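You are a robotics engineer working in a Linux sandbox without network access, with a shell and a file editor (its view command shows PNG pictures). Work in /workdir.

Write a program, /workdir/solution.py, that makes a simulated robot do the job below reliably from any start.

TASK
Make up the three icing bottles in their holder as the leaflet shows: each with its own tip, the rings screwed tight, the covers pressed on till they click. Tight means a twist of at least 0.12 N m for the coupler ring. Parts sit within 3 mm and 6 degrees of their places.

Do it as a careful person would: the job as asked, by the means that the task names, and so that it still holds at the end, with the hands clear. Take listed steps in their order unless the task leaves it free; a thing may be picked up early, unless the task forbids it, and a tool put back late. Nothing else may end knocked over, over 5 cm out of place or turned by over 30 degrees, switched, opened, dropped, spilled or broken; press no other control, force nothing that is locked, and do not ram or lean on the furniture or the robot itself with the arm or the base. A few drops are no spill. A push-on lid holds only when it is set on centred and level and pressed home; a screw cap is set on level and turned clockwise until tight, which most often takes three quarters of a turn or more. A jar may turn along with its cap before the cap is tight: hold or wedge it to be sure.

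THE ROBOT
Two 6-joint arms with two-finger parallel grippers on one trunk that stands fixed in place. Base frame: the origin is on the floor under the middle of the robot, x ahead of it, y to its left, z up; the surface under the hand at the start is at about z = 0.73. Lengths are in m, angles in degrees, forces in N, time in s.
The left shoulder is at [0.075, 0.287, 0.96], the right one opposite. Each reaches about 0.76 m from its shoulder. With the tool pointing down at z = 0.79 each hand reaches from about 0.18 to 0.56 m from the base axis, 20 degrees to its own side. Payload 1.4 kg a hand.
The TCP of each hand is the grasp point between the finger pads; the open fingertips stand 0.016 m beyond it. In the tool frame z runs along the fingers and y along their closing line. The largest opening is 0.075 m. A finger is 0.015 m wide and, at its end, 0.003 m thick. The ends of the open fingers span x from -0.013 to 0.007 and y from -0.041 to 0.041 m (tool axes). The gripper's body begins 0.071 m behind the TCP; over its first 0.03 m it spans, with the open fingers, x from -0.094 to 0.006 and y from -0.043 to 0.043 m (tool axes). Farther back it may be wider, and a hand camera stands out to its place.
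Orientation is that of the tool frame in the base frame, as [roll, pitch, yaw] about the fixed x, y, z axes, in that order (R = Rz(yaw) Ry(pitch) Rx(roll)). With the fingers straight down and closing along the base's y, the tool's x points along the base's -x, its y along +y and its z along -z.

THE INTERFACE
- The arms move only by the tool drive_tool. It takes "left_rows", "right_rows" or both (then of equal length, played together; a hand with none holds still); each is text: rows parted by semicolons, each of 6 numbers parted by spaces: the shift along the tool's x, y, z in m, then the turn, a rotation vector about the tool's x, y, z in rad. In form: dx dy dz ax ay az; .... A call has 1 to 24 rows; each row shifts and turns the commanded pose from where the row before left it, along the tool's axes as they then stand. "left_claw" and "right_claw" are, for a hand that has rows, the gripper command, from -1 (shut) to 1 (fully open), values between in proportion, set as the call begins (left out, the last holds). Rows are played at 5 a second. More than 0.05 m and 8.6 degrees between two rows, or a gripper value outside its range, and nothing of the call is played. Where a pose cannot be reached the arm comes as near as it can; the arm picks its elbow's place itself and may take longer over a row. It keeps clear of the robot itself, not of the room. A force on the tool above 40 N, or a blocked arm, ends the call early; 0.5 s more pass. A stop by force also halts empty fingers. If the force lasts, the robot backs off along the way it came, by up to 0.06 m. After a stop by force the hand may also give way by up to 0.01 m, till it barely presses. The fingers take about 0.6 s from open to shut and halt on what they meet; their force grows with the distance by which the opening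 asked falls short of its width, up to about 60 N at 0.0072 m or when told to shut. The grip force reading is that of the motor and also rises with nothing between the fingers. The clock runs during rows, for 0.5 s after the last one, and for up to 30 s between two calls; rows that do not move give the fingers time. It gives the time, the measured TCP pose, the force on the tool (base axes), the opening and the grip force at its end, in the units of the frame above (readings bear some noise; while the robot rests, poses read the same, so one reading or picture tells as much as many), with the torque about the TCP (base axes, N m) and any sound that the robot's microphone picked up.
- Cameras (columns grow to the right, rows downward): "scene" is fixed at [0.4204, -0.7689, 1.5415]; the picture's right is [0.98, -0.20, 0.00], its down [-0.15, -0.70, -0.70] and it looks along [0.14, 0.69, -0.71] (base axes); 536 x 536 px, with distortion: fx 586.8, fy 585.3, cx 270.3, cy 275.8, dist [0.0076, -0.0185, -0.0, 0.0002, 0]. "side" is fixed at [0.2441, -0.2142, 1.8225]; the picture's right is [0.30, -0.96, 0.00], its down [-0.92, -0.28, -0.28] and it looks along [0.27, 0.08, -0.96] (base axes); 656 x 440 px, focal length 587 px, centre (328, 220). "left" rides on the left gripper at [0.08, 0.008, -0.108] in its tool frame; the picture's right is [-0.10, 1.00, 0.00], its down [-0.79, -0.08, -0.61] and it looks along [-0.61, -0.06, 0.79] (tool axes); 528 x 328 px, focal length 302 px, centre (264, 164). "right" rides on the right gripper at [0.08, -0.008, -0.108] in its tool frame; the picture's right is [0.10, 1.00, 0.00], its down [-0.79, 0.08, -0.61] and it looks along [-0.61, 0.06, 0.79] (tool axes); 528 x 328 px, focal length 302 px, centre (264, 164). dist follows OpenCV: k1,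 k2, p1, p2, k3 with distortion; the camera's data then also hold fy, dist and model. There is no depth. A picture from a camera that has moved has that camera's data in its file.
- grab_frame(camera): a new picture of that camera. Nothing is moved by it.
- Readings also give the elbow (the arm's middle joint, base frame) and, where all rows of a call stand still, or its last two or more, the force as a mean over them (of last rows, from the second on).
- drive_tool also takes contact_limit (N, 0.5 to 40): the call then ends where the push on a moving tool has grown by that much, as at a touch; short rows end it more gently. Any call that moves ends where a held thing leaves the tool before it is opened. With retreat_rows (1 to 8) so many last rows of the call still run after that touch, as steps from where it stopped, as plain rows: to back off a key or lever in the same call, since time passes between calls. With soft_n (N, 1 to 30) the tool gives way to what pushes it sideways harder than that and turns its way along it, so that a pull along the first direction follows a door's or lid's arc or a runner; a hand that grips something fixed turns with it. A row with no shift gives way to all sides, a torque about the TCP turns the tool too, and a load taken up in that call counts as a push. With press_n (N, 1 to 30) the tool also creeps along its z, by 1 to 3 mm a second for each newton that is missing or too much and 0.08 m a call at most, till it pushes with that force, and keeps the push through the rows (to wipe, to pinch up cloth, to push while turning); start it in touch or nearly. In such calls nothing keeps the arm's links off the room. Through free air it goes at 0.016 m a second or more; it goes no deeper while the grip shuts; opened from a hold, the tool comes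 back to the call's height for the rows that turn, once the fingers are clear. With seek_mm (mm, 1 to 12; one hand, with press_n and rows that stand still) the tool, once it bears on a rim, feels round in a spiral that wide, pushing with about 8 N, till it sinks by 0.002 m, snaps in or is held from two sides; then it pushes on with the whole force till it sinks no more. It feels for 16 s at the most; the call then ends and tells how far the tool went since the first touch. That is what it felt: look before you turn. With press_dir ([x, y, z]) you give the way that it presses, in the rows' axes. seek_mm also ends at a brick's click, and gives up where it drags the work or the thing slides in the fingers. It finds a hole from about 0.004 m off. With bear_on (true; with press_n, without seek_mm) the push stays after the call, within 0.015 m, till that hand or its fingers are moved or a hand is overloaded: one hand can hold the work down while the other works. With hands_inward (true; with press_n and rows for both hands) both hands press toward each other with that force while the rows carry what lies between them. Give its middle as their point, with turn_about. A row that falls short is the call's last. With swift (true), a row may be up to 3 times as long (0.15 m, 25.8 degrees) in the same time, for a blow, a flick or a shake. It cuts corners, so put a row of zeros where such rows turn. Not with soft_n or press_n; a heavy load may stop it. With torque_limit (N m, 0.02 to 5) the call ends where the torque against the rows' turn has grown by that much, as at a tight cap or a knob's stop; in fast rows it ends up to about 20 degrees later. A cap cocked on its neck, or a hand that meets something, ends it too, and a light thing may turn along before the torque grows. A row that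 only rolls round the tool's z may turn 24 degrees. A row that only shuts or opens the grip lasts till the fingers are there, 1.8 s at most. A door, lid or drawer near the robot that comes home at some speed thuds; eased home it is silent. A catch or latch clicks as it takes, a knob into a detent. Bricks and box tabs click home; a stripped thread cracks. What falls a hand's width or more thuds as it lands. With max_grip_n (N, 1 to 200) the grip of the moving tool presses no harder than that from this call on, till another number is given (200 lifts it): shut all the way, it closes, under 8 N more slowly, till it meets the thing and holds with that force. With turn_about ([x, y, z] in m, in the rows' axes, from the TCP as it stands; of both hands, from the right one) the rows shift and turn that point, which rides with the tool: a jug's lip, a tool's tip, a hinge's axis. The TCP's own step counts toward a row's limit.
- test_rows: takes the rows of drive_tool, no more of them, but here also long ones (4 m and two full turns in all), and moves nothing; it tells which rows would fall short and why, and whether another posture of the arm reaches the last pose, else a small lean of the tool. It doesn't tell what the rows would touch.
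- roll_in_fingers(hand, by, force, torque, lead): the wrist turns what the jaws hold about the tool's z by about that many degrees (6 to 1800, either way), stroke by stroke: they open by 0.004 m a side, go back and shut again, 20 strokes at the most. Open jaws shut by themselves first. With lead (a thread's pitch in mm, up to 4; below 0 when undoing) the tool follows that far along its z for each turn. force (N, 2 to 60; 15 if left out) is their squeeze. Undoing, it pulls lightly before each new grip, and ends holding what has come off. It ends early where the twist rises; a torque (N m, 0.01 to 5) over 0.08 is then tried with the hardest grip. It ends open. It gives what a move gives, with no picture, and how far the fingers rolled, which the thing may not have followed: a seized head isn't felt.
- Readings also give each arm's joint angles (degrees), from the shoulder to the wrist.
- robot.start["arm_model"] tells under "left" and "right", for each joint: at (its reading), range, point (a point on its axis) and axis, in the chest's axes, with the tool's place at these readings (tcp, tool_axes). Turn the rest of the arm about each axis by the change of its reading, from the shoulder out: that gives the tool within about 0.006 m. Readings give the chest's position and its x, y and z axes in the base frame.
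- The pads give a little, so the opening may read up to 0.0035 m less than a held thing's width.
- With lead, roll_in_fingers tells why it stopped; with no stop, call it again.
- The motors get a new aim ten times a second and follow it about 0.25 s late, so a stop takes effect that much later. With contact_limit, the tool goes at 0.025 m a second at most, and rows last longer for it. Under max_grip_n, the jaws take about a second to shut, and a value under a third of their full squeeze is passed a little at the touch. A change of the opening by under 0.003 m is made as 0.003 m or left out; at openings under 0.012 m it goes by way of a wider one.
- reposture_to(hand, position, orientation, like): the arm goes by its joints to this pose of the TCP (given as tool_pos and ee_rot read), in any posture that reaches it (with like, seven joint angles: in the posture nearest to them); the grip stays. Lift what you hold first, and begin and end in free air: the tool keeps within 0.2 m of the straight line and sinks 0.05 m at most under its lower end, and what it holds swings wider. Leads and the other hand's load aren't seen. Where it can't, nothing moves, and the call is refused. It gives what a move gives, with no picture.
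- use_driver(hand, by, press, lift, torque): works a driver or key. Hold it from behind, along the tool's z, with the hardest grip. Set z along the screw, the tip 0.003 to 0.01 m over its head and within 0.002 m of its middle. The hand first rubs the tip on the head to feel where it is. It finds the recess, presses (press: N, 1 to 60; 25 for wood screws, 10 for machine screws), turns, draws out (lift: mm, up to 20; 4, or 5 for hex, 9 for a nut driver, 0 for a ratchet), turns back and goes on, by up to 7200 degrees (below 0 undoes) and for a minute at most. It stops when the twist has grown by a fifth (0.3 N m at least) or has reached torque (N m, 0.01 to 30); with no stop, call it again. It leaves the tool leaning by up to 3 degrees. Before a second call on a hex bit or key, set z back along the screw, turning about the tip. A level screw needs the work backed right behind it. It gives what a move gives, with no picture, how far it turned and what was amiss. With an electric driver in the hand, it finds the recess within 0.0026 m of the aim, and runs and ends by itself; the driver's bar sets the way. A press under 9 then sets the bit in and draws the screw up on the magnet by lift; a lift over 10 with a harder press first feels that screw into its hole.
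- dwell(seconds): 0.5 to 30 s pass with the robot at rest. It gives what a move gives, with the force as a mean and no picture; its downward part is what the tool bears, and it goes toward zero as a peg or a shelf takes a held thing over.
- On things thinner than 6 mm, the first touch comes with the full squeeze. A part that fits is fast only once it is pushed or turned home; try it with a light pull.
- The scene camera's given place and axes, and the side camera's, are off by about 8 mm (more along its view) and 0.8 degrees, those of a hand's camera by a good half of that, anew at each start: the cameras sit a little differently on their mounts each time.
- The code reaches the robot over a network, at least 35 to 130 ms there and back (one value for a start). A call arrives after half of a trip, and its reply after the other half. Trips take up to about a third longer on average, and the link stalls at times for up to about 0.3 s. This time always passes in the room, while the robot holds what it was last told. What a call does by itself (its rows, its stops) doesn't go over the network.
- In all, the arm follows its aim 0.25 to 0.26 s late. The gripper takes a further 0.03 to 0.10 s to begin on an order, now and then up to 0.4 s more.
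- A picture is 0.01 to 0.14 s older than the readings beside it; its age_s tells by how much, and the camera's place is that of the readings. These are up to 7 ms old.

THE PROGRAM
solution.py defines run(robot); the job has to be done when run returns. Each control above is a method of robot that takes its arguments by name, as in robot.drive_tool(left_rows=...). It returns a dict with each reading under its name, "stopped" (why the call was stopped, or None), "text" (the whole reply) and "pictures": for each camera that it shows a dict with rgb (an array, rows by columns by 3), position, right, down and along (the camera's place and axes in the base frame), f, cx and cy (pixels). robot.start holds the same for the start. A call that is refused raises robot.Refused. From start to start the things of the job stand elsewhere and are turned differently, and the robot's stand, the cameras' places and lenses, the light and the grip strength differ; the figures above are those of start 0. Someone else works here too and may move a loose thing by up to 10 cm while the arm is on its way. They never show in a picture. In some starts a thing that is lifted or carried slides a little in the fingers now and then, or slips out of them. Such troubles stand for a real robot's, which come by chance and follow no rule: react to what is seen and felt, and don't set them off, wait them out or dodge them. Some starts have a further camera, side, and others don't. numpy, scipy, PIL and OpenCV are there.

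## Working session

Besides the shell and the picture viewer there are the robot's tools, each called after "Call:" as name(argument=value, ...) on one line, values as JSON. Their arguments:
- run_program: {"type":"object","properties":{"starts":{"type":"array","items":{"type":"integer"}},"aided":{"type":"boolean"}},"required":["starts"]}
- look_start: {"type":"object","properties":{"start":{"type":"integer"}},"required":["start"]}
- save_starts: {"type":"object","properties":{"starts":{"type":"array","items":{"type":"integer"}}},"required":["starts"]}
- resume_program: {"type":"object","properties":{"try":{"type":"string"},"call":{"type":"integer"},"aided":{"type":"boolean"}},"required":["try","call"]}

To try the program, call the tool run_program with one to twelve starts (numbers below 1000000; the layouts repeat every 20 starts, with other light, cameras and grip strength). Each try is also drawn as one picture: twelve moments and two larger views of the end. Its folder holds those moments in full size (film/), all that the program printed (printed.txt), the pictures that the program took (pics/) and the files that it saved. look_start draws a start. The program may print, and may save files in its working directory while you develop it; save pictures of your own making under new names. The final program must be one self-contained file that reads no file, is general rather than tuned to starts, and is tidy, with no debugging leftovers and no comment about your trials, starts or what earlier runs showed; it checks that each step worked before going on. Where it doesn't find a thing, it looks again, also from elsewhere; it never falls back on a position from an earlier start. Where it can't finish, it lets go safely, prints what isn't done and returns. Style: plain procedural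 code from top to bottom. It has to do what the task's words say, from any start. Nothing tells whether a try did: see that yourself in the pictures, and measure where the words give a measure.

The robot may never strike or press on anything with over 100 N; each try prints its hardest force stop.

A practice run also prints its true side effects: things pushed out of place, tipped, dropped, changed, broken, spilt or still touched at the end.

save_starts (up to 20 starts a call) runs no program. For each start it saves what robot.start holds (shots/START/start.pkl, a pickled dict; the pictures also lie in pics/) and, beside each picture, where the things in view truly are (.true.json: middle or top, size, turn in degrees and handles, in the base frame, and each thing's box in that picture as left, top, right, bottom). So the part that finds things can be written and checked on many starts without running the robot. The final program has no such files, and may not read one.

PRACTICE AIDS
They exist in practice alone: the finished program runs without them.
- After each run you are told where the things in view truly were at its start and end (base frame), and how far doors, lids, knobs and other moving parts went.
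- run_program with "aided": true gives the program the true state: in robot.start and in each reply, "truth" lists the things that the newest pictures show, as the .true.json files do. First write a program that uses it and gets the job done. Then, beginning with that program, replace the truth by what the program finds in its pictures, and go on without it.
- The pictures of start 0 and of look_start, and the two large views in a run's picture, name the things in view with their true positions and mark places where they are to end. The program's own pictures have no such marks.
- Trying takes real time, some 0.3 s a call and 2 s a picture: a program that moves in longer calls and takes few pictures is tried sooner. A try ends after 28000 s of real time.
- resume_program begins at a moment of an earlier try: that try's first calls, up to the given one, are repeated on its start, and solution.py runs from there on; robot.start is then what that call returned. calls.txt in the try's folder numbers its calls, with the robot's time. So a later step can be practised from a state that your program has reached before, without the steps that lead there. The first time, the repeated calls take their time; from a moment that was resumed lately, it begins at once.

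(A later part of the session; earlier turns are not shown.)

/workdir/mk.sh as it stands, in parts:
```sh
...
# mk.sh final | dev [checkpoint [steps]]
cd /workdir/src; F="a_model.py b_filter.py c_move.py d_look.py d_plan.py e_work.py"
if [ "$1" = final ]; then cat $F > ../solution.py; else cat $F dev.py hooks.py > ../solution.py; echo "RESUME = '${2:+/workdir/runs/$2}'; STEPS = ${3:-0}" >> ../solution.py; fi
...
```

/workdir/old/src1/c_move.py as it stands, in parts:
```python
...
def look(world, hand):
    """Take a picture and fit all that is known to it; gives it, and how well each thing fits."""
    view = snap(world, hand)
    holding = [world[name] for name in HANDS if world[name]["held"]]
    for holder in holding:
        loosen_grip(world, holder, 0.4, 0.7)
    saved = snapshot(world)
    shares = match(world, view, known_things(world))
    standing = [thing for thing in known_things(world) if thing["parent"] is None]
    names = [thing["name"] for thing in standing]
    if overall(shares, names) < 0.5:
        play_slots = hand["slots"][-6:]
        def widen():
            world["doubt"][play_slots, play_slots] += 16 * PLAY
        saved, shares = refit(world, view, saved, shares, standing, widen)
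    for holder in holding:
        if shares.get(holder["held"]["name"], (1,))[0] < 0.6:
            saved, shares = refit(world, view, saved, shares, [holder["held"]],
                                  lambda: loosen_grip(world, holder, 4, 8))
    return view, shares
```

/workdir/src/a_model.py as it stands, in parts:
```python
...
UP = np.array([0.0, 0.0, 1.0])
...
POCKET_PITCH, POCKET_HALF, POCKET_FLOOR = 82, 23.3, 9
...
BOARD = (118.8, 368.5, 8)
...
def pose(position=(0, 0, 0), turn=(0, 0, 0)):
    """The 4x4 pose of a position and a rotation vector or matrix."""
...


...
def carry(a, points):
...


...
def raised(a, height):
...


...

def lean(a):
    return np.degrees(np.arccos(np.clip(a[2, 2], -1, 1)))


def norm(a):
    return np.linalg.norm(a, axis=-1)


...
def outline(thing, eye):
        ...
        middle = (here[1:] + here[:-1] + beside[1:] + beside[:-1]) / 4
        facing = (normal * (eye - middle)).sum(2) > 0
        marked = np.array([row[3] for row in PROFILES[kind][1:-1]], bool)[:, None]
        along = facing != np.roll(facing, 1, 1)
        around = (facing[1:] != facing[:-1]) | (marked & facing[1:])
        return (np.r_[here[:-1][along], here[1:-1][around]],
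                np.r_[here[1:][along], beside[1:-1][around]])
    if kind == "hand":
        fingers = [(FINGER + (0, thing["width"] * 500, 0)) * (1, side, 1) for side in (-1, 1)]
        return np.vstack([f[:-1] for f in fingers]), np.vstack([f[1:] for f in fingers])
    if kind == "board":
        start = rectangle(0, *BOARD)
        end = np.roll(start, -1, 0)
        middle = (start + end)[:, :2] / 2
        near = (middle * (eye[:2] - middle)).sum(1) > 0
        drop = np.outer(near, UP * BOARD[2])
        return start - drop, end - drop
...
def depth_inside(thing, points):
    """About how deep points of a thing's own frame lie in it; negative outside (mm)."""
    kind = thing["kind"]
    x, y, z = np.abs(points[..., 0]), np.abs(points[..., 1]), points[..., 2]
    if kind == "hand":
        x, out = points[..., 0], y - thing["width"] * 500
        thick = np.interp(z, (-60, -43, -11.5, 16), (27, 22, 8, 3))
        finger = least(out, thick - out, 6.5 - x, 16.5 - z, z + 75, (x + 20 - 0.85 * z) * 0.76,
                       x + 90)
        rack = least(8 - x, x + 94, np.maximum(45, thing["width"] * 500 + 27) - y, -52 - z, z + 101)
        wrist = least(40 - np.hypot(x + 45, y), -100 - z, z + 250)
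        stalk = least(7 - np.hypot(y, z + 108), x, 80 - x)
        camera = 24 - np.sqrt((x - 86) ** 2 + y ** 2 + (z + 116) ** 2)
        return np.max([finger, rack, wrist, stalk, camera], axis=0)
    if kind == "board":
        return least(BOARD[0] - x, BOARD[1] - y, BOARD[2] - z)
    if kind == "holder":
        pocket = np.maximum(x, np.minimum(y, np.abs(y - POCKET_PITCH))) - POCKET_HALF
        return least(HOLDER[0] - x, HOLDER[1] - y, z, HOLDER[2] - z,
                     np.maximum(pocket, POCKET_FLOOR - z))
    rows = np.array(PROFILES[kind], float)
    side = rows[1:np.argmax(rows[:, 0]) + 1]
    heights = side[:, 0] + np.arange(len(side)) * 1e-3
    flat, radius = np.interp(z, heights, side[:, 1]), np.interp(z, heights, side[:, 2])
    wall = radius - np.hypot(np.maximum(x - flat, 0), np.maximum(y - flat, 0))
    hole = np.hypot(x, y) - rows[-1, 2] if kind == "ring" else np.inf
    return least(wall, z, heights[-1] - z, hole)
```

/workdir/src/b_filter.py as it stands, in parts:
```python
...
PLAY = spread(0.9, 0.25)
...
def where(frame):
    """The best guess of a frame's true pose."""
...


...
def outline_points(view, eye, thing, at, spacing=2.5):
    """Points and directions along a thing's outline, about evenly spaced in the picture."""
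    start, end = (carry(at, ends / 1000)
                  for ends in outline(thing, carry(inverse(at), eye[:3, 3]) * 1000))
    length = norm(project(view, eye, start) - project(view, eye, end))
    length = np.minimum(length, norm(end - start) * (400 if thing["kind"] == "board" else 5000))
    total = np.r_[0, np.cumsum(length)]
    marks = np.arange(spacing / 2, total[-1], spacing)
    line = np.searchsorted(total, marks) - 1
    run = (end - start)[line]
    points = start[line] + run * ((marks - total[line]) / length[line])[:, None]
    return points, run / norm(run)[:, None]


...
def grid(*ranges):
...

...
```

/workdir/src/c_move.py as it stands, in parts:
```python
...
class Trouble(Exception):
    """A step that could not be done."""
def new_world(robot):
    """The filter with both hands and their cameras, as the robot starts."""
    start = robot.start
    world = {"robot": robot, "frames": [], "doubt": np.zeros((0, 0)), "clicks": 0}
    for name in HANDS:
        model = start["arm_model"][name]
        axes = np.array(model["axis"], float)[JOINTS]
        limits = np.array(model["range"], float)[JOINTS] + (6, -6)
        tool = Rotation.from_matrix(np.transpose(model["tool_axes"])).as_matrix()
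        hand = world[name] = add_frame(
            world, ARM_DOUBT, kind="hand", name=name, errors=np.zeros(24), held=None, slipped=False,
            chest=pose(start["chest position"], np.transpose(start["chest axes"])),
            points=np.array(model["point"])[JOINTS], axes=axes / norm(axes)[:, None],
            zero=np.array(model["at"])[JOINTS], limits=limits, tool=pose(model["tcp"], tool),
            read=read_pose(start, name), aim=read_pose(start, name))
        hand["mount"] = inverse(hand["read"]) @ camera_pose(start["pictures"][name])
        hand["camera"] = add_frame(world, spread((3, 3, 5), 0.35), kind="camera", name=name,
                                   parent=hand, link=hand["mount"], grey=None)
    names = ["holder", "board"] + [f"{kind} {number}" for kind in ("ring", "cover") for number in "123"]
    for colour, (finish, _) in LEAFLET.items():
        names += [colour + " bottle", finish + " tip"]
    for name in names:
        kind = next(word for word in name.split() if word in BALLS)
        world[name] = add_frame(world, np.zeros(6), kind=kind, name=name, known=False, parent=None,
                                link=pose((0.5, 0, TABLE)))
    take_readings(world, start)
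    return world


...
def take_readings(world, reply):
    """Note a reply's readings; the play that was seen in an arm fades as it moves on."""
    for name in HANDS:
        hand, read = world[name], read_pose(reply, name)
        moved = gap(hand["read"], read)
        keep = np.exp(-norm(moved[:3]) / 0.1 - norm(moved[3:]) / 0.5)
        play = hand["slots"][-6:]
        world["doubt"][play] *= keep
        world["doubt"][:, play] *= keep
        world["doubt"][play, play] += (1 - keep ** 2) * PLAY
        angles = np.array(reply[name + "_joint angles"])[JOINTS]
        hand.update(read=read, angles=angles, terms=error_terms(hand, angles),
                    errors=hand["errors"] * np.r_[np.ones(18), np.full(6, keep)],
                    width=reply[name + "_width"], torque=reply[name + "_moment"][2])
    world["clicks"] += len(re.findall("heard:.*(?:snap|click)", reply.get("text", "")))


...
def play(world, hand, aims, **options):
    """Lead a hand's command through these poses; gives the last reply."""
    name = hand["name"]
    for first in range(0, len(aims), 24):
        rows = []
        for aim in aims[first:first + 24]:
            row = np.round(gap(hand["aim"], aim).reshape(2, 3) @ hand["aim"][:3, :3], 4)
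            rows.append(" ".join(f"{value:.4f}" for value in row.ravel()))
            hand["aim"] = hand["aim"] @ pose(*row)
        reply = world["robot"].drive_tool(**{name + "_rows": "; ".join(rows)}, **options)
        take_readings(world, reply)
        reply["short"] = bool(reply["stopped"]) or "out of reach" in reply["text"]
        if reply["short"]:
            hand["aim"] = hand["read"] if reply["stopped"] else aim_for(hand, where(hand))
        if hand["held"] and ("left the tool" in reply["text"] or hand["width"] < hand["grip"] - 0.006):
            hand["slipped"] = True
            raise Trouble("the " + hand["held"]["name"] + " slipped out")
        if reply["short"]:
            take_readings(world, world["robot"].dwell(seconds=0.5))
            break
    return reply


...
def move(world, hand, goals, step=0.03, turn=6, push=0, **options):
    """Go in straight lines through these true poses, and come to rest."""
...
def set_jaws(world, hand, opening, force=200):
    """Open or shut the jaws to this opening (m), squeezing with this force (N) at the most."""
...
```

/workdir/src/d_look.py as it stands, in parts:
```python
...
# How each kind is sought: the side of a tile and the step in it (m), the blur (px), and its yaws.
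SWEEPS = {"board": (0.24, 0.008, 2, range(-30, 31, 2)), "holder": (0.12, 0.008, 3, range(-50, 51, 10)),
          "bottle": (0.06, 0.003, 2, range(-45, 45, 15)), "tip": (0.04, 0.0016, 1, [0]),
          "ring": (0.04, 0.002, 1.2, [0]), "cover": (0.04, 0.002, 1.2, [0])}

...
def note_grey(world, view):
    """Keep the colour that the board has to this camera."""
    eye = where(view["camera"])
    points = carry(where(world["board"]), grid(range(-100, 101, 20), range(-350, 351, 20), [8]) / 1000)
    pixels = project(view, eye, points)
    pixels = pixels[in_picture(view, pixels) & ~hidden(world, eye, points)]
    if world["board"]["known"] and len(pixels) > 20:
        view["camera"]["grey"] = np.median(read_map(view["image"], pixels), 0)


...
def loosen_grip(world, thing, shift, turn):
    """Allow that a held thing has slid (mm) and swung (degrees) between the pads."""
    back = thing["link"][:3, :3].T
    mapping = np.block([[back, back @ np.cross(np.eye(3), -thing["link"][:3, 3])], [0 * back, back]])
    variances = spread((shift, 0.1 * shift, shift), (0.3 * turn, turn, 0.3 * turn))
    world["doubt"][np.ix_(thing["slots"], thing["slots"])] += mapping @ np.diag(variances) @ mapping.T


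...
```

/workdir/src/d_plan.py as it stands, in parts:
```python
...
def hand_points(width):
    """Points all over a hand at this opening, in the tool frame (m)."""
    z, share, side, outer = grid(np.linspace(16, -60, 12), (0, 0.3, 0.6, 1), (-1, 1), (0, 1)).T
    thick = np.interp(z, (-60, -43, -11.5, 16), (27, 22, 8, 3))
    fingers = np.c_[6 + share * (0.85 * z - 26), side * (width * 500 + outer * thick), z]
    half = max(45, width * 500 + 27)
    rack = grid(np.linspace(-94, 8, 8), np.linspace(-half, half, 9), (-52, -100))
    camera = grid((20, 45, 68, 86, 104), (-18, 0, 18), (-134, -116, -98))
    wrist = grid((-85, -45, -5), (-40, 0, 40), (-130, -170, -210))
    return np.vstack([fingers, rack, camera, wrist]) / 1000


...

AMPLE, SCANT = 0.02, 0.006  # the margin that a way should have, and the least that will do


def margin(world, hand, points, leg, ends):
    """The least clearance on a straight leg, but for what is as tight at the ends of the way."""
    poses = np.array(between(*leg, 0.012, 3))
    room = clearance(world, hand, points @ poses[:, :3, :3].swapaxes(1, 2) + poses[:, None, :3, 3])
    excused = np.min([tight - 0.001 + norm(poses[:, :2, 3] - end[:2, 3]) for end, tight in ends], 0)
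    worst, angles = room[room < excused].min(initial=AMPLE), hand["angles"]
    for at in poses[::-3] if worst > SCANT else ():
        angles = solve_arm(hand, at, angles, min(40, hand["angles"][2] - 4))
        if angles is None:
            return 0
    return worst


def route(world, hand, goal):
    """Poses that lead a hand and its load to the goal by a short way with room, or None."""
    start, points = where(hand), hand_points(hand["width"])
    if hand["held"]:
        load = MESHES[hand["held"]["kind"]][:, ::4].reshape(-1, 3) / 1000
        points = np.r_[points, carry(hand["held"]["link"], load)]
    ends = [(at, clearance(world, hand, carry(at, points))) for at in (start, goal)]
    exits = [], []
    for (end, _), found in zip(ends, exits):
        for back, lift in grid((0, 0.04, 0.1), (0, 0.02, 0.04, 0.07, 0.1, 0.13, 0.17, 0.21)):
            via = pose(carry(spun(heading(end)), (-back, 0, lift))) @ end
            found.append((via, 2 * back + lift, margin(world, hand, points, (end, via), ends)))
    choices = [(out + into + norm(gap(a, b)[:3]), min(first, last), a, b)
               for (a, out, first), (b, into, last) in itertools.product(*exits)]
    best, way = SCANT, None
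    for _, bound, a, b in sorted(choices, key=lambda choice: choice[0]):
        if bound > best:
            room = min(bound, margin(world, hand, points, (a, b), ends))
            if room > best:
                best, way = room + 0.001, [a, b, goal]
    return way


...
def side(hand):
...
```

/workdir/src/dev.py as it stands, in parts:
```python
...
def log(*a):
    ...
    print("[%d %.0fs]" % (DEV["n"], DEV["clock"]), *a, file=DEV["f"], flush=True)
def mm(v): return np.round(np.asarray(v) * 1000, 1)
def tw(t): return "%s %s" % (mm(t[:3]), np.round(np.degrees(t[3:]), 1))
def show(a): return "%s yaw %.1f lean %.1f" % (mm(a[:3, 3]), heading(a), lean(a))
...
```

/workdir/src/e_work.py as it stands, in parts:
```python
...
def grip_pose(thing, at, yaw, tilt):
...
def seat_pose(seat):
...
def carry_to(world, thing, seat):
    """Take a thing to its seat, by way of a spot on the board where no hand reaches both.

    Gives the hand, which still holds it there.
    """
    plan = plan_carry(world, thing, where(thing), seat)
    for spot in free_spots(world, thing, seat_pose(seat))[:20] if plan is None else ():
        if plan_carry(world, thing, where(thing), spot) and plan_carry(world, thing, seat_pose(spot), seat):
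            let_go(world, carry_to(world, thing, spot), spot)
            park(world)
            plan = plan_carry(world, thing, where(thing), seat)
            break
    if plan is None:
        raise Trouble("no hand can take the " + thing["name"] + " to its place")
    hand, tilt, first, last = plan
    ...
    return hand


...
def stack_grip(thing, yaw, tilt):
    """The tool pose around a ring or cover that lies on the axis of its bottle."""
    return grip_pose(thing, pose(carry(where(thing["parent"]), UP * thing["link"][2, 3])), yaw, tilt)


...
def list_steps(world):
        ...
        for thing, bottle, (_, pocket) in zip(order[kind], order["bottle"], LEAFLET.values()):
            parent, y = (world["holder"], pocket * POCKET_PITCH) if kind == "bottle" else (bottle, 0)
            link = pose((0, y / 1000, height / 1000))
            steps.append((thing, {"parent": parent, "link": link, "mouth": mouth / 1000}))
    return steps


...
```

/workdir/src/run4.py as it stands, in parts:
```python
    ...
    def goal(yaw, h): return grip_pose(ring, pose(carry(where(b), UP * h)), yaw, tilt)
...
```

```bash
cd /workdir && python3 - <<'EOF'
def sub(p,*pairs):
    p='src/'+p; s=open(p).read()
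    for a,b in pairs:
        assert s.count(a)==1,(p,a,s.count(a))
        s=s.replace(a,b)
    open(p,'w').write(s)
lean='''def lean(a):
    return np.degrees(np.arccos(np.clip(a[2, 2], -1, 1)))


'''
sub('a_model.py',(lean,''),
 ('(1, side, 1) for side in (-1, 1)]','(1, sign, 1) for sign in (-1, 1)]'),
 ('''    side = rows[1:np.argmax(rows[:, 0]) + 1]
    heights = side[:, 0] + np.arange(len(side)) * 1e-3
    flat, radius = np.interp(z, heights, side[:, 1]), np.interp(z, heights, side[:, 2])
''','''    flank = rows[1:np.argmax(rows[:, 0]) + 1]
    heights = flank[:, 0] + np.arange(len(flank)) * 1e-3
    flat, radius = np.interp(z, heights, flank[:, 1]), np.interp(z, heights, flank[:, 2])
'''))
sub('dev.py',('def mm(v)',lean.strip()+'\ndef mm(v)'))
sub('b_filter.py',('''    run = (end - start)[line]
    points = start[line] + run * ((marks - total[line]) / length[line])[:, None]
    return points, run / norm(run)[:, None]
''','''    runs = (end - start)[line]
    points = start[line] + runs * ((marks - total[line]) / length[line])[:, None]
    return points, runs / norm(runs)[:, None]
'''))
sub('c_move.py',('''    names = ["holder", "board"] + [f"{kind} {number}" for kind in ("ring", "cover") for number in "123"]
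''','''    names = ["holder", "board"]
    names += [f"{kind} {number}" for kind in ("ring", "cover") for number in "123"]
'''),
('''        play = hand["slots"][-6:]
        world["doubt"][play] *= keep
        world["doubt"][:, play] *= keep
        world["doubt"][play, play] += (1 - keep ** 2) * PLAY
''','''        slots = hand["slots"][-6:]
        world["doubt"][slots] *= keep
        world["doubt"][:, slots] *= keep
        world["doubt"][slots, slots] += (1 - keep ** 2) * PLAY
'''),
('''        if hand["held"] and ("left the tool" in reply["text"] or hand["width"] < hand["grip"] - 0.006):
''','''        lost = "left the tool" in reply["text"] or hand["width"] < hand["grip"] - 0.006
        if hand["held"] and lost:
'''),
('''errors=np.zeros(24), held=None, slipped=False,
            chest=pose(start["chest position"], np.transpose(start["chest axes"])),
''','''errors=np.zeros(24),
            held=None, grip=0, slipped=False,
            chest=pose(start["chest position"], np.transpose(start["chest axes"])),
'''))
sub('d_look.py',('''SWEEPS = {"board": (0.24, 0.008, 2, range(-30, 31, 2)), "holder": (0.12, 0.008, 3, range(-50, 51, 10)),
''','''SWEEPS = {"board": (0.24, 0.008, 2, range(-30, 31, 2)),
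          "holder": (0.12, 0.008, 3, range(-50, 51, 10)),
'''),
('''    points = carry(where(world["board"]), grid(range(-100, 101, 20), range(-350, 351, 20), [8]) / 1000)
''','''    spots = grid(range(-100, 101, 20), range(-350, 351, 20), [BOARD[2]]) / 1000
    points = carry(where(world["board"]), spots)
'''),
('''    back = thing["link"][:3, :3].T
    mapping = np.block([[back, back @ np.cross(np.eye(3), -thing["link"][:3, 3])], [0 * back, back]])
''','''    back, lever = thing["link"][:3, :3].T, np.cross(np.eye(3), -thing["link"][:3, 3])
    mapping = np.block([[back, back @ lever], [0 * back, back]])
'''),
('''    world["doubt"][np.ix_(thing["slots"], thing["slots"])] += mapping @ np.diag(variances) @ mapping.T
''','''    world["doubt"][np.ix_(thing["slots"], thing["slots"])] += mapping * variances @ mapping.T
'''),
('''        play = hand["slots"][-6:]
        world["doubt"][play, play] += 16 * PLAY
''','''        slots = hand["slots"][-6:]
        world["doubt"][slots, slots] += 16 * PLAY
'''))
sub('d_plan.py',('z, share, side, outer =','z, share, sign, outer ='),('side * (width * 500 + outer','sign * (width * 500 + outer'),
('def margin(world','def leg_room(world'),('margin(world, hand, points, (end, via)','leg_room(world, hand, points, (end, via)'),('margin(world, hand, points, (a, b)','leg_room(world, hand, points, (a, b)'),
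('# the margin that a way should have, and the least that will do','# the room that a way should have, and the least that will do (m)'),
('''    """Poses that lead a hand and its load to the goal by a short way with room, or None."""
''','''    """Poses that lead a hand and its load to the goal by a short way with room, or None.

    The way has three straight legs: up and back from the start, across, and in to the goal.
    """
'''))
sub('e_work.py',('''        if plan_carry(world, thing, where(thing), spot) and plan_carry(world, thing, seat_pose(spot), seat):
''','''        if (plan_carry(world, thing, where(thing), spot)
                and plan_carry(world, thing, seat_pose(spot), seat)):
'''),
('''    return grip_pose(thing, pose(carry(where(thing["parent"]), UP * thing["link"][2, 3])), yaw, tilt)
''','''    foot = carry(where(thing["parent"]), UP * thing["link"][2, 3])
    return grip_pose(thing, pose(foot), yaw, tilt)
'''),
('''            parent, y = (world["holder"], pocket * POCKET_PITCH) if kind == "bottle" else (bottle, 0)
            link = pose((0, y / 1000, height / 1000))
''','''            parent, shift = (world["holder"], pocket) if kind == "bottle" else (bottle, 0)
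            link = pose((0, shift * POCKET_PITCH / 1000, height / 1000))
'''))
EOF
cat > src/inject.py <<'EOF'

# ---- fault injection (development only)
FAULT = {"rng": None, "done": set()}
def chance(world, key, p):
    if FAULT["rng"] is None: FAULT["rng"] = np.random.default_rng(int(abs(world["robot"].start["pictures"]["scene"]["position"][0]) * 1e4))
    if key in FAULT["done"]: return False
    FAULT["done"].add(key); hit = FAULT["rng"].random() < p
    if hit: log("FAULT", *key)
    return hit
_take = take
def take(world, hand, thing, yaw, tilt):
    _take(world, hand, thing, yaw, tilt)
    if chance(world, ("drop", thing["name"]), 0.22):
        hand["held"] = None
        if thing["kind"] != "bottle": move(world, hand, [raised(where(hand), 0.008)], 0.008)
        set_jaws(world, hand, hand["width"] + 0.006)
        move(world, hand, [raised(where(hand) @ pose((0, 0, -0.04 * (thing["kind"] == "bottle"))), 0.03)], 0.012)
        hand["held"] = thing
        set_jaws(world, hand, 0, 10)
        log("FAULT not noticed")
_plan_carry = plan_carry
def plan_carry(world, thing, start, seat):
    return None if chance(world, ("handover", thing["name"]), 0.08) else _plan_carry(world, thing, start, seat)
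_line_up = line_up
def line_up(world, hand, thing, yaw, tilt):
    _line_up(world, hand, thing, yaw, tilt)
    if chance(world, ("interrupt", thing["name"], int(thing["link"][2, 3] * 250)), 0.1): raise Trouble("injected")
EOF
./mk.sh final; awk 'length>100{print FILENAME": "FNR": "length": "$0}' solution.py; python3 w/dry.py | head -8; ./mk.sh dev; cat src/inject.py >> solution.py; python3 -m py_compile solution.py
```

```text
left [101, 115, 99, 52, 84, 99, 110, 58]
right [100, 115, 99, 52, 84, 99, 110, 58]
yellow bottle holder ('left', (40, np.float64(14.0), np.float64(0.0))) 0.1s True [array([471.3, 334.8, 918.4]), array([531.2, -47. , 882.4]), array([531.2, -47. , 862.4])] 0.6s
green bottle holder ('left', (25, np.float64(-9.0), np.float64(0.0))) 0.0s True [array([541.1, 235.1, 888.6]), array([531.1,  35. , 882.6]), array([531.1,  35. , 862.6])] 0.4s
pink bottle holder ('left', (20, np.float64(6.000000000000001), np.float64(0.0))) 0.0s True [array([581.1, 334.9, 818.7]), array([531.1, 117. , 902.7]), array([531.1, 117. , 862.7])] 0.4s
black tip yellow bottle ('right', (25, 10, 20)) 0.4s True [array([ 516.5, -151. ,  876. ]), array([526.8, -48.9, 915.5]), array([526.8, -48.9, 895.5])] 0.3s
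silver tip green bottle ('left', (30, -40, -30)) 0.6s True [array([ 411.5, -120.2,  815.5]), array([526.5,  38.2, 915. ]), array([526.5,  38.2, 895. ])] 0.5s
gold tip pink bottle ('right', (45, 10, 30)) 1.2s True [array([ 588.6, -151.5,  943.6]), array([524.7, 112.8, 933.1]), array([524.7, 112.8, 893.1])] 0.6s
```

Call:
run_program(starts=[200,201,202,203,204,205,206,207,208,209,211,212], aided=true)

```text
start 200: the program ran to its end; ended at 939 s after 520 calls; force stops 0; side effects: none; picture: runs/025_start200/film.png
truly, at the start (base frame, m): marble bottle holder middle [0.532, 0.035, 0.761], turned -90.0 degrees; pink icing bottle middle [0.582, 0.335, 0.793], turned -84.0 degrees; gold piping tip middle [0.597, -0.15, 0.759], turned -90.0 degrees; green icing bottle middle [0.542, 0.235, 0.793], turned -99.0 degrees; silver piping tip middle [0.447, -0.15, 0.759], turned -90.0 degrees; yellow icing bottle middle [0.472, 0.335, 0.793], turned -76.0 degrees; black piping tip middle [0.522, -0.15, 0.759], turned -90.0 degrees; coupler ring middle [0.447, -0.22, 0.746], turned 180.0 degrees; tip cover middle [0.447, -0.285, 0.748], turned 180.0 degrees; coupler ring middle [0.522, -0.22, 0.746], turned 180.0 degrees; tip cover middle [0.522, -0.285, 0.748], turned 180.0 degrees; coupler ring middle [0.597, -0.22, 0.746], turned 180.0 degrees; tip cover middle [0.597, -0.285, 0.748], turned 180.0 degrees; bottle board middle [0.522, 0.035, 0.734], turned -90.0 degrees
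truly, at the end (base frame, m): marble bottle holder middle [0.532, 0.035, 0.761], turned -90.0 degrees; pink icing bottle middle [0.533, 0.117, 0.802], turned -90.0 degrees; gold piping tip middle [0.551, -0.164, 0.747], turned -69.0 degrees; green icing bottle middle [0.532, 0.035, 0.802], turned -90.0 degrees; silver piping tip middle [0.533, 0.035, 0.868], turned -78.0 degrees; yellow icing bottle middle [0.533, -0.048, 0.802], turned -90.0 degrees; black piping tip middle [0.533, -0.049, 0.868], turned -82.0 degrees; coupler ring middle [0.447, -0.22, 0.746], turned 180.0 degrees; tip cover middle [0.447, -0.285, 0.748], turned 180.0 degrees; coupler ring middle [0.522, -0.22, 0.746], turned 180.0 degrees; tip cover middle [0.522, -0.285, 0.748], turned 180.0 degrees; coupler ring middle [0.597, -0.22, 0.746], turned 180.0 degrees; tip cover middle [0.597, -0.285, 0.748], turned 180.0 degrees
Stopped: the gold tip is not to be found
Not done: gold tip onto the pink bottle, ring 3 onto the yellow bottle, ring 1 onto the green bottle, ring 2 onto the pink bottle, cover 3 onto the yellow bottle, cover 1 onto the green bottle, cover 2 onto the pink bottle

start 201: the program ran to its end; ended at 1750 s after 1018 calls; force stops 0; side effects: none; picture: runs/025_start201/film.png
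truly, at the start (base frame, m): marble bottle holder middle [0.532, 0.035, 0.761], turned -90.0 degrees; pink icing bottle middle [0.582, 0.335, 0.793], turned -84.0 degrees; gold piping tip middle [0.597, -0.15, 0.759], turned -90.0 degrees; green icing bottle middle [0.542, 0.235, 0.793], turned -99.0 degrees; silver piping tip middle [0.447, -0.15, 0.759], turned -90.0 degrees; yellow icing bottle middle [0.472, 0.335, 0.793], turned -76.0 degrees; black piping tip middle [0.522, -0.15, 0.759], turned -90.0 degrees; coupler ring middle [0.447, -0.22, 0.746], turned 180.0 degrees; tip cover middle [0.447, -0.285, 0.748], turned 180.0 degrees; coupler ring middle [0.522, -0.22, 0.746], turned 180.0 degrees; tip cover middle [0.522, -0.285, 0.748], turned 180.0 degrees; coupler ring middle [0.597, -0.22, 0.746], turned 180.0 degrees; tip cover middle [0.597, -0.285, 0.748], turned 180.0 degrees
truly, at the end (base frame, m): marble bottle holder middle [0.532, 0.035, 0.761], turned -90.0 degrees; pink icing bottle middle [0.533, 0.117, 0.802], turned -91.0 degrees; gold piping tip middle [0.533, 0.117, 0.868], turned -70.0 degrees; green icing bottle middle [0.533, 0.034, 0.802], turned -91.0 degrees; silver piping tip middle [0.533, 0.033, 0.868], turned -58.0 degrees; yellow icing bottle middle [0.532, -0.047, 0.802], turned -90.0 degrees; black piping tip middle [0.532, -0.047, 0.868], turned -64.0 degrees; coupler ring middle [0.533, 0.117, 0.844], turned -151.0 degrees; tip cover middle [0.533, 0.117, 0.885], turned -140.0 degrees; coupler ring middle [0.533, 0.034, 0.844], turned -170.0 degrees; tip cover middle [0.533, 0.033, 0.885], turned -148.0 degrees; coupler ring middle [0.532, -0.047, 0.844], turned -159.0 degrees; tip cover middle [0.532, -0.047,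 0.885], turned -163.0 degrees; bottle board middle [0.522, 0.035, 0.734], turned -90.0 degrees

start 202: the program ran to its end; ended at 1934 s after 1105 calls; force stops 0; side effects: none; picture: runs/025_start202/film.png
truly, at the start (base frame, m): marble bottle holder middle [0.532, 0.035, 0.761], turned -90.0 degrees; pink icing bottle middle [0.582, 0.335, 0.793], turned -84.0 degrees; gold piping tip middle [0.597, -0.15, 0.759], turned -90.0 degrees; green icing bottle middle [0.542, 0.235, 0.793], turned -99.0 degrees; silver piping tip middle [0.447, -0.15, 0.759], turned -90.0 degrees; yellow icing bottle middle [0.472, 0.335, 0.793], turned -76.0 degrees; black piping tip middle [0.522, -0.15, 0.759], turned -90.0 degrees; coupler ring middle [0.447, -0.22, 0.746], turned 180.0 degrees; tip cover middle [0.447, -0.285, 0.748], turned 180.0 degrees; coupler ring middle [0.522, -0.22, 0.746], turned 180.0 degrees; tip cover middle [0.522, -0.285, 0.748], turned 180.0 degrees; coupler ring middle [0.597, -0.22, 0.746], turned 180.0 degrees; tip cover middle [0.597, -0.285, 0.748], turned 180.0 degrees; bottle board middle [0.522, 0.035, 0.734], turned -90.0 degrees
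truly, at the end (base frame, m): marble bottle holder middle [0.532, 0.035, 0.761], turned -90.0 degrees; pink icing bottle middle [0.533, 0.117, 0.802], turned -91.0 degrees; gold piping tip middle [0.533, 0.118, 0.868], turned -70.0 degrees; green icing bottle middle [0.532, 0.034, 0.802], turned -91.0 degrees; silver piping tip middle [0.531, 0.035, 0.868], turned -86.0 degrees; yellow icing bottle middle [0.532, -0.047, 0.802], turned -91.0 degrees; black piping tip middle [0.531, -0.046, 0.868], turned -84.0 degrees; coupler ring middle [0.533, 0.117, 0.844], turned -155.0 degrees; tip cover middle [0.533, 0.118, 0.885], turned -141.0 degrees; coupler ring middle [0.532, 0.034, 0.844], turned -171.0 degrees; tip cover middle [0.531, 0.035, 0.885], turned -157.0 degrees; coupler ring middle [0.532, -0.047, 0.844], turned -173.0 degrees; tip cover middle [0.531, -0.046, 0.885], turned -169.0 degrees; bottle board middle [0.522, 0.035, 0.734], turned -90.0 degrees

start 203: the program ran to its end; ended at 2386 s after 1634 calls; force stops 0; side effects: none; picture: runs/025_start203/film.png
truly, at the start (base frame, m): marble bottle holder middle [0.532, 0.035, 0.761], turned -90.0 degrees; pink icing bottle middle [0.582, 0.335, 0.793], turned -84.0 degrees; gold piping tip middle [0.597, -0.15, 0.759], turned -90.0 degrees; green icing bottle middle [0.542, 0.235, 0.793], turned -99.0 degrees; silver piping tip middle [0.447, -0.15, 0.759], turned -90.0 degrees; yellow icing bottle middle [0.472, 0.335, 0.793], turned -76.0 degrees; black piping tip middle [0.522, -0.15, 0.759], turned -90.0 degrees; coupler ring middle [0.447, -0.22, 0.746], turned 180.0 degrees; tip cover middle [0.447, -0.285, 0.748], turned 180.0 degrees; coupler ring middle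 [0.522, -0.22, 0.746], turned 180.0 degrees; tip cover middle [0.522, -0.285, 0.748], turned 180.0 degrees; coupler ring middle [0.597, -0.22, 0.746], turned 180.0 degrees; tip cover middle [0.597, -0.285, 0.748], turned 180.0 degrees; bottle board middle [0.522, 0.035, 0.734], turned -90.0 degrees
truly, at the end (base frame, m): marble bottle holder middle [0.533, 0.034, 0.761], turned -90.0 degrees; pink icing bottle middle [0.533, 0.115, 0.802], turned -91.0 degrees; gold piping tip middle [0.534, 0.115, 0.868], turned -54.0 degrees; green icing bottle middle [0.534, 0.033, 0.802], turned -90.0 degrees; silver piping tip middle [0.535, 0.033, 0.868], turned -87.0 degrees; yellow icing bottle middle [0.533, -0.047, 0.802], turned -90.0 degrees; black piping tip middle [0.533, -0.046, 0.868], turned -91.0 degrees; coupler ring middle [0.533, 0.115, 0.844], turned -149.0 degrees; tip cover middle [0.447, -0.285, 0.748], turned 180.0 degrees; coupler ring middle [0.534, 0.033, 0.844], turned -168.0 degrees; tip cover middle [0.44, 0.01, 0.748], turned 138.0 degrees; coupler ring middle [0.533, -0.047, 0.844], turned -163.0 degrees; tip cover middle [0.533, -0.046, 0.885], turned -167.0 degrees; bottle board middle [0.522, 0.034, 0.734], turned -90.0 degrees
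Stopped: the cover 1 does not go onto its seat
Not done: cover 1 onto the green bottle, cover 3 onto the pink bottle

start 204: the program ran to its end; ended at 1902 s after 1086 calls; force stops 0; side effects: none; picture: runs/025_start204/film.png
truly, at the start (base frame, m): marble bottle holder middle [0.532, 0.035, 0.761], turned -90.0 degrees; pink icing bottle middle [0.582, 0.335, 0.793], turned -84.0 degrees; gold piping tip middle [0.597, -0.15, 0.759], turned -90.0 degrees; green icing bottle middle [0.542, 0.235, 0.793], turned -99.0 degrees; silver piping tip middle [0.447, -0.15, 0.759], turned -90.0 degrees; yellow icing bottle middle [0.472, 0.335, 0.793], turned -76.0 degrees; black piping tip middle [0.522, -0.15, 0.759], turned -90.0 degrees; coupler ring middle [0.447, -0.22, 0.746], turned 180.0 degrees; tip cover middle [0.447, -0.285, 0.748], turned 180.0 degrees; coupler ring middle [0.522, -0.22, 0.746], turned 180.0 degrees; tip cover middle [0.522, -0.285, 0.748], turned 180.0 degrees; coupler ring middle [0.597, -0.22, 0.746], turned 180.0 degrees; tip cover middle [0.597, -0.285, 0.748], turned 180.0 degrees; bottle board middle [0.522, 0.035, 0.734], turned -90.0 degrees
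truly, at the end (base frame, m): marble bottle holder middle [0.533, 0.035, 0.761], turned -90.0 degrees; pink icing bottle middle [0.532, 0.118, 0.802], turned -90.0 degrees; gold piping tip middle [0.531, 0.118, 0.868], turned -83.0 degrees; green icing bottle middle [0.532, 0.036, 0.802], turned -90.0 degrees; silver piping tip middle [0.531, 0.036, 0.868], turned -93.0 degrees; yellow icing bottle middle [0.533, -0.046, 0.802], turned -90.0 degrees; black piping tip middle [0.534, -0.046, 0.868], turned -98.0 degrees; coupler ring middle [0.532, 0.118, 0.844], turned -151.0 degrees; tip cover middle [0.531, 0.118, 0.885], turned -138.0 degrees; coupler ring middle [0.532, 0.036, 0.844], turned -170.0 degrees; tip cover middle [0.531, 0.036, 0.885], turned -150.0 degrees; coupler ring middle [0.533, -0.046, 0.844], turned -170.0 degrees; tip cover middle [0.534, -0.046, 0.885], turned -157.0 degrees

start 205: the program ran to its end; ended at 731 s after 396 calls; force stops 0; side effects: none; picture: runs/025_start205/film.png
truly, at the start (base frame, m): marble bottle holder middle [0.532, 0.035, 0.761], turned -90.0 degrees; pink icing bottle middle [0.582, 0.335, 0.793], turned -84.0 degrees; gold piping tip middle [0.597, -0.15, 0.759], turned -90.0 degrees; green icing bottle middle [0.542, 0.235, 0.793], turned -99.0 degrees; silver piping tip middle [0.447, -0.15, 0.759], turned -90.0 degrees; yellow icing bottle middle [0.472, 0.335, 0.793], turned -76.0 degrees; black piping tip middle [0.522, -0.15, 0.759], turned -90.0 degrees; coupler ring middle [0.447, -0.22, 0.746], turned 180.0 degrees; tip cover middle [0.447, -0.285, 0.748], turned 180.0 degrees; coupler ring middle [0.522, -0.22, 0.746], turned 180.0 degrees; tip cover middle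 [0.522, -0.285, 0.748], turned 180.0 degrees; coupler ring middle [0.597, -0.22, 0.746], turned 180.0 degrees; tip cover middle [0.597, -0.285, 0.748], turned 180.0 degrees; bottle board middle [0.522, 0.035, 0.734], turned -90.0 degrees
truly, at the end (base frame, m): marble bottle holder middle [0.532, 0.035, 0.761], turned -90.0 degrees; pink icing bottle middle [0.533, 0.116, 0.802], turned -90.0 degrees; gold piping tip middle [0.597, -0.15, 0.759], turned -90.0 degrees; green icing bottle middle [0.533, 0.034, 0.802], turned -90.0 degrees; silver piping tip middle [0.447, -0.15, 0.759], turned -90.0 degrees; yellow icing bottle middle [0.533, -0.048, 0.802], turned -90.0 degrees; black piping tip middle [0.475, -0.171, 0.747], turned -50.0 degrees; coupler ring middle [0.447, -0.22, 0.746], turned 180.0 degrees; tip cover middle [0.447, -0.285, 0.748], turned 180.0 degrees; coupler ring middle [0.522, -0.22, 0.746], turned 180.0 degrees; tip cover middle [0.522, -0.285, 0.748], turned 180.0 degrees; coupler ring middle [0.597, -0.22, 0.746], turned 180.0 degrees; tip cover middle [0.597, -0.285, 0.748], turned 180.0 degrees; bottle board middle [0.522, 0.035, 0.734], turned -90.0 degrees
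Stopped: the black tip is not to be found
Not done: black tip onto the yellow bottle, silver tip onto the green bottle, gold tip onto the pink bottle, ring 3 onto the yellow bottle, ring 2 onto the green bottle, ring 1 onto the pink bottle, cover 2 onto the yellow bottle, cover 1 onto the green bottle, cover 3 onto the pink bottle

start 206: the program ran to its end; ended at 2213 s after 1386 calls; force stops 0; side effects: none; picture: runs/025_start206/film.png
truly, at the start (base frame, m): marble bottle holder middle [0.532, 0.035, 0.761], turned -90.0 degrees; pink icing bottle middle [0.582, 0.335, 0.793], turned -84.0 degrees; gold piping tip middle [0.597, -0.15, 0.759], turned -90.0 degrees; green icing bottle middle [0.542, 0.235, 0.793], turned -99.0 degrees; silver piping tip middle [0.447, -0.15, 0.759], turned -90.0 degrees; yellow icing bottle middle [0.472, 0.335, 0.793], turned -76.0 degrees; black piping tip middle [0.522, -0.15, 0.759], turned -90.0 degrees; coupler ring middle [0.447, -0.22, 0.746], turned 180.0 degrees; tip cover middle [0.447, -0.285, 0.748], turned 180.0 degrees; coupler ring middle [0.522, -0.22, 0.746], turned 180.0 degrees; tip cover middle [0.522, -0.285, 0.748], turned 180.0 degrees; coupler ring middle [0.597, -0.22, 0.746], turned 180.0 degrees; tip cover middle [0.597, -0.285, 0.748], turned 180.0 degrees; bottle board middle [0.522, 0.035, 0.734], turned -90.0 degrees
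truly, at the end (base frame, m): marble bottle holder middle [0.533, 0.035, 0.761], turned -90.0 degrees; pink icing bottle middle [0.533, 0.118, 0.802], turned -90.0 degrees; gold piping tip middle [0.533, 0.118, 0.868], turned -58.0 degrees; green icing bottle middle [0.534, 0.034, 0.802], turned -90.0 degrees; silver piping tip middle [0.534, 0.034, 0.868], turned -56.0 degrees; yellow icing bottle middle [0.534, -0.046, 0.802], turned -90.0 degrees; black piping tip middle [0.535, -0.047, 0.868], turned -76.0 degrees; coupler ring middle [0.533, 0.118, 0.844], turned -150.0 degrees; tip cover middle [0.447, -0.285, 0.748], turned 180.0 degrees; coupler ring middle [0.534, 0.034, 0.844], turned -170.0 degrees; tip cover middle [0.521, -0.285, 0.748], turned -179.0 degrees; coupler ring middle [0.534, -0.046, 0.844], turned -170.0 degrees; tip cover middle [0.44, -0.029, 0.748], turned -52.0 degrees; bottle board middle [0.522, 0.035, 0.734], turned -90.0 degrees
Stopped: the cover 3 does not go onto its seat
Not done: cover 3 onto the yellow bottle, cover 1 onto the green bottle, cover 2 onto the pink bottle

start 207: the program ran to its end; ended at 1844 s after 1089 calls; force stops 0; side effects: none; picture: runs/025_start207/film.png
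truly, at the start (base frame, m): marble bottle holder middle [0.532, 0.035, 0.761], turned -90.0 degrees; pink icing bottle middle [0.582, 0.335, 0.793], turned -84.0 degrees; gold piping tip middle [0.597, -0.15, 0.759], turned -90.0 degrees; green icing bottle middle [0.542, 0.235, 0.793], turned -99.0 degrees; silver piping tip middle [0.447, -0.15, 0.759], turned -90.0 degrees; yellow icing bottle middle [0.472, 0.335, 0.793], turned -76.0 degrees; black piping tip middle [0.522, -0.15, 0.759], turned -90.0 degrees; coupler ring middle [0.447, -0.22, 0.746], turned 180.0 degrees; tip cover middle [0.447, -0.285, 0.748], turned 180.0 degrees; coupler ring middle [0.522, -0.22, 0.746], turned 180.0 degrees; tip cover middle [0.522, -0.285, 0.748], turned 180.0 degrees; coupler ring middle [0.597, -0.22, 0.746], turned 180.0 degrees; tip cover middle [0.597, -0.285, 0.748], turned 180.0 degrees; bottle board middle [0.522, 0.035, 0.734], turned -90.0 degrees
truly, at the end (base frame, m): marble bottle holder middle [0.533, 0.035, 0.761], turned -90.0 degrees; pink icing bottle middle [0.534, 0.116, 0.802], turned -91.0 degrees; gold piping tip middle [0.534, 0.116, 0.868], turned -97.0 degrees; green icing bottle middle [0.533, 0.034, 0.802], turned -91.0 degrees; silver piping tip middle [0.533, 0.034, 0.868], turned -83.0 degrees; yellow icing bottle middle [0.533, -0.047, 0.802], turned -91.0 degrees; black piping tip middle [0.534, -0.047, 0.868], turned -88.0 degrees; coupler ring middle [0.534, 0.116, 0.844], turned -152.0 degrees; tip cover middle [0.534, 0.116, 0.885], turned -138.0 degrees; coupler ring middle [0.533, 0.034, 0.844], turned -170.0 degrees; tip cover middle [0.533, 0.034, 0.885], turned -150.0 degrees; coupler ring middle [0.533, -0.047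, 0.844], turned -171.0 degrees; tip cover middle [0.534, -0.047, 0.885], turned -163.0 degrees; bottle board middle [0.522, 0.035, 0.734], turned -90.0 degrees

start 208: the program ran to its end; ended at 1712 s after 1036 calls; force stops 0; side effects: none; picture: runs/025_start208/film.png
truly, at the start (base frame, m): marble bottle holder middle [0.532, 0.035, 0.761], turned -90.0 degrees; pink icing bottle middle [0.582, 0.335, 0.793], turned -84.0 degrees; gold piping tip middle [0.597, -0.15, 0.759], turned -90.0 degrees; green icing bottle middle [0.542, 0.235, 0.793], turned -99.0 degrees; silver piping tip middle [0.447, -0.15, 0.759], turned -90.0 degrees; yellow icing bottle middle [0.472, 0.335, 0.793], turned -76.0 degrees; black piping tip middle [0.522, -0.15, 0.759], turned -90.0 degrees; coupler ring middle [0.447, -0.22, 0.746], turned 180.0 degrees; tip cover middle [0.447, -0.285, 0.748], turned 180.0 degrees; coupler ring middle [0.522, -0.22, 0.746], turned 180.0 degrees; tip cover middle [0.522, -0.285, 0.748], turned 180.0 degrees; coupler ring middle [0.597, -0.22, 0.746], turned 180.0 degrees; tip cover middle [0.597, -0.285, 0.748], turned 180.0 degrees; bottle board middle [0.522, 0.035, 0.734], turned -90.0 degrees
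truly, at the end (base frame, m): marble bottle holder middle [0.533, 0.035, 0.761], turned -90.0 degrees; pink icing bottle middle [0.532, 0.116, 0.802], turned -91.0 degrees; gold piping tip middle [0.533, 0.116, 0.868], turned -100.0 degrees; green icing bottle middle [0.532, 0.034, 0.802], turned -91.0 degrees; silver piping tip middle [0.532, 0.034, 0.868], turned -62.0 degrees; yellow icing bottle middle [0.534, -0.048, 0.802], turned -91.0 degrees; black piping tip middle [0.534, -0.048, 0.868], turned -75.0 degrees; coupler ring middle [0.532, 0.116, 0.844], turned -149.0 degrees; tip cover middle [0.533, 0.116, 0.885], turned -139.0 degrees; coupler ring middle [0.532, 0.034, 0.844], turned -170.0 degrees; tip cover middle [0.532, 0.034, 0.885], turned -147.0 degrees; coupler ring middle [0.534, -0.048, 0.844], turned -170.0 degrees; tip cover middle [0.534, -0.048, 0.885], turned -175.0 degrees; bottle board middle [0.522, 0.035, 0.734], turned -90.0 degrees

start 209: the program ran to its end; ended at 1798 s after 1042 calls; force stops 0; side effects: none; picture: runs/025_start209/film.png
truly, at the start (base frame, m): marble bottle holder middle [0.532, 0.035, 0.761], turned -90.0 degrees; pink icing bottle middle [0.582, 0.335, 0.793], turned -84.0 degrees; gold piping tip middle [0.597, -0.15, 0.759], turned -90.0 degrees; green icing bottle middle [0.542, 0.235, 0.793], turned -99.0 degrees; silver piping tip middle [0.447, -0.15, 0.759], turned -90.0 degrees; yellow icing bottle middle [0.472, 0.335, 0.793], turned -76.0 degrees; black piping tip middle [0.522, -0.15, 0.759], turned -90.0 degrees; coupler ring middle [0.447, -0.22, 0.746], turned 180.0 degrees; tip cover middle [0.447, -0.285, 0.748], turned 180.0 degrees; coupler ring middle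 [0.522, -0.22, 0.746], turned 180.0 degrees; tip cover middle [0.522, -0.285, 0.748], turned 180.0 degrees; coupler ring middle [0.597, -0.22, 0.746], turned 180.0 degrees; tip cover middle [0.597, -0.285, 0.748], turned 180.0 degrees; bottle board middle [0.522, 0.035, 0.734], turned -90.0 degrees
truly, at the end (base frame, m): marble bottle holder middle [0.533, 0.035, 0.761], turned -90.0 degrees; pink icing bottle middle [0.533, 0.117, 0.802], turned -91.0 degrees; gold piping tip middle [0.534, 0.118, 0.868], turned -82.0 degrees; green icing bottle middle [0.532, 0.035, 0.802], turned -91.0 degrees; silver piping tip middle [0.532, 0.035, 0.868], turned -81.0 degrees; yellow icing bottle middle [0.531, -0.048, 0.802], turned -90.0 degrees; black piping tip middle [0.531, -0.048, 0.868], turned -91.0 degrees; coupler ring middle [0.533, 0.117, 0.844], turned -151.0 degrees; tip cover middle [0.534, 0.118, 0.885], turned -131.0 degrees; coupler ring middle [0.532, 0.035, 0.844], turned -170.0 degrees; tip cover middle [0.532, 0.035, 0.885], turned -154.0 degrees; coupler ring middle [0.531, -0.048, 0.844], turned -166.0 degrees; tip cover middle [0.531, -0.048, 0.885], turned -168.0 degrees; bottle board middle [0.522, 0.035, 0.734], turned -90.0 degrees

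start 211: the program ran to its end; ended at 1960 s after 1115 calls; force stops 0; side effects: none; picture: runs/025_start211/film.png
truly, at the start (base frame, m): marble bottle holder middle [0.532, 0.035, 0.761], turned -90.0 degrees; pink icing bottle middle [0.582, 0.335, 0.793], turned -84.0 degrees; gold piping tip middle [0.597, -0.15, 0.759], turned -90.0 degrees; green icing bottle middle [0.542, 0.235, 0.793], turned -99.0 degrees; silver piping tip middle [0.447, -0.15, 0.759], turned -90.0 degrees; yellow icing bottle middle [0.472, 0.335, 0.793], turned -76.0 degrees; black piping tip middle [0.522, -0.15, 0.759], turned -90.0 degrees; coupler ring middle [0.447, -0.22, 0.746], turned 180.0 degrees; tip cover middle [0.447, -0.285, 0.748], turned 180.0 degrees; coupler ring middle [0.522, -0.22, 0.746], turned 180.0 degrees; tip cover middle [0.522, -0.285, 0.748], turned 180.0 degrees; coupler ring middle [0.597, -0.22, 0.746], turned 180.0 degrees; tip cover middle [0.597, -0.285, 0.748], turned 180.0 degrees; bottle board middle [0.522, 0.035, 0.734], turned -90.0 degrees
truly, at the end (base frame, m): marble bottle holder middle [0.533, 0.035, 0.761], turned -90.0 degrees; pink icing bottle middle [0.532, 0.116, 0.802], turned -91.0 degrees; gold piping tip middle [0.532, 0.117, 0.868], turned -94.0 degrees; green icing bottle middle [0.533, 0.036, 0.802], turned -90.0 degrees; silver piping tip middle [0.533, 0.035, 0.868], turned -80.0 degrees; yellow icing bottle middle [0.533, -0.047, 0.802], turned -91.0 degrees; black piping tip middle [0.534, -0.047, 0.868], turned -82.0 degrees; coupler ring middle [0.532, 0.116, 0.844], turned 167.0 degrees; tip cover middle [0.532, 0.117, 0.885], turned -137.0 degrees; coupler ring middle [0.533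, 0.036, 0.844], turned -169.0 degrees; tip cover middle [0.533, 0.035, 0.885], turned -146.0 degrees; coupler ring middle [0.533, -0.047, 0.844], turned 170.0 degrees; tip cover middle [0.534, -0.047, 0.885], turned -159.0 degrees; bottle board middle [0.522, 0.035, 0.734], turned -90.0 degrees

start 212: the program ran to its end; ended at 864 s after 438 calls; force stops 0; side effects: none; picture: runs/025_start212/film.png
truly, at the start (base frame, m): marble bottle holder middle [0.532, 0.035, 0.761], turned -90.0 degrees; pink icing bottle middle [0.582, 0.335, 0.793], turned -84.0 degrees; gold piping tip middle [0.597, -0.15, 0.759], turned -90.0 degrees; green icing bottle middle [0.542, 0.235, 0.793], turned -99.0 degrees; silver piping tip middle [0.447, -0.15, 0.759], turned -90.0 degrees; yellow icing bottle middle [0.472, 0.335, 0.793], turned -76.0 degrees; black piping tip middle [0.522, -0.15, 0.759], turned -90.0 degrees; coupler ring middle [0.447, -0.22, 0.746], turned 180.0 degrees; tip cover middle [0.447, -0.285, 0.748], turned 180.0 degrees; coupler ring middle [0.522, -0.22, 0.746], turned 180.0 degrees; tip cover middle [0.522, -0.285, 0.748], turned 180.0 degrees; coupler ring middle [0.597, -0.22, 0.746], turned 180.0 degrees; tip cover middle [0.597, -0.285, 0.748], turned 180.0 degrees; bottle board middle [0.522, 0.035, 0.734], turned -90.0 degrees
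truly, at the end (base frame, m): marble bottle holder middle [0.532, 0.035, 0.761], turned -90.0 degrees; pink icing bottle middle [0.533, 0.116, 0.802], turned -90.0 degrees; gold piping tip middle [0.597, -0.15, 0.759], turned -90.0 degrees; green icing bottle middle [0.532, 0.035, 0.802], turned -90.0 degrees; silver piping tip middle [0.447, -0.15, 0.759], turned -90.0 degrees; yellow icing bottle middle [0.533, -0.048, 0.802], turned -90.0 degrees; black piping tip middle [0.495, -0.121, 0.747], turned 173.0 degrees; coupler ring middle [0.447, -0.22, 0.746], turned 180.0 degrees; tip cover middle [0.447, -0.285, 0.748], turned 180.0 degrees; coupler ring middle [0.522, -0.22, 0.746], turned 180.0 degrees; tip cover middle [0.522, -0.285, 0.748], turned 180.0 degrees; coupler ring middle [0.597, -0.22, 0.746], turned 180.0 degrees; tip cover middle [0.597, -0.285, 0.748], turned 180.0 degrees; bottle board middle [0.522, 0.035, 0.734], turned -90.0 degrees
Stopped: the black tip is not to be found
Not done: black tip onto the yellow bottle, silver tip onto the green bottle, gold tip onto the pink bottle, ring 2 onto the yellow bottle, ring 3 onto the green bottle, ring 1 onto the pink bottle, cover 3 onto the yellow bottle, cover 1 onto the green bottle, cover 2 onto the pink bottle
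```

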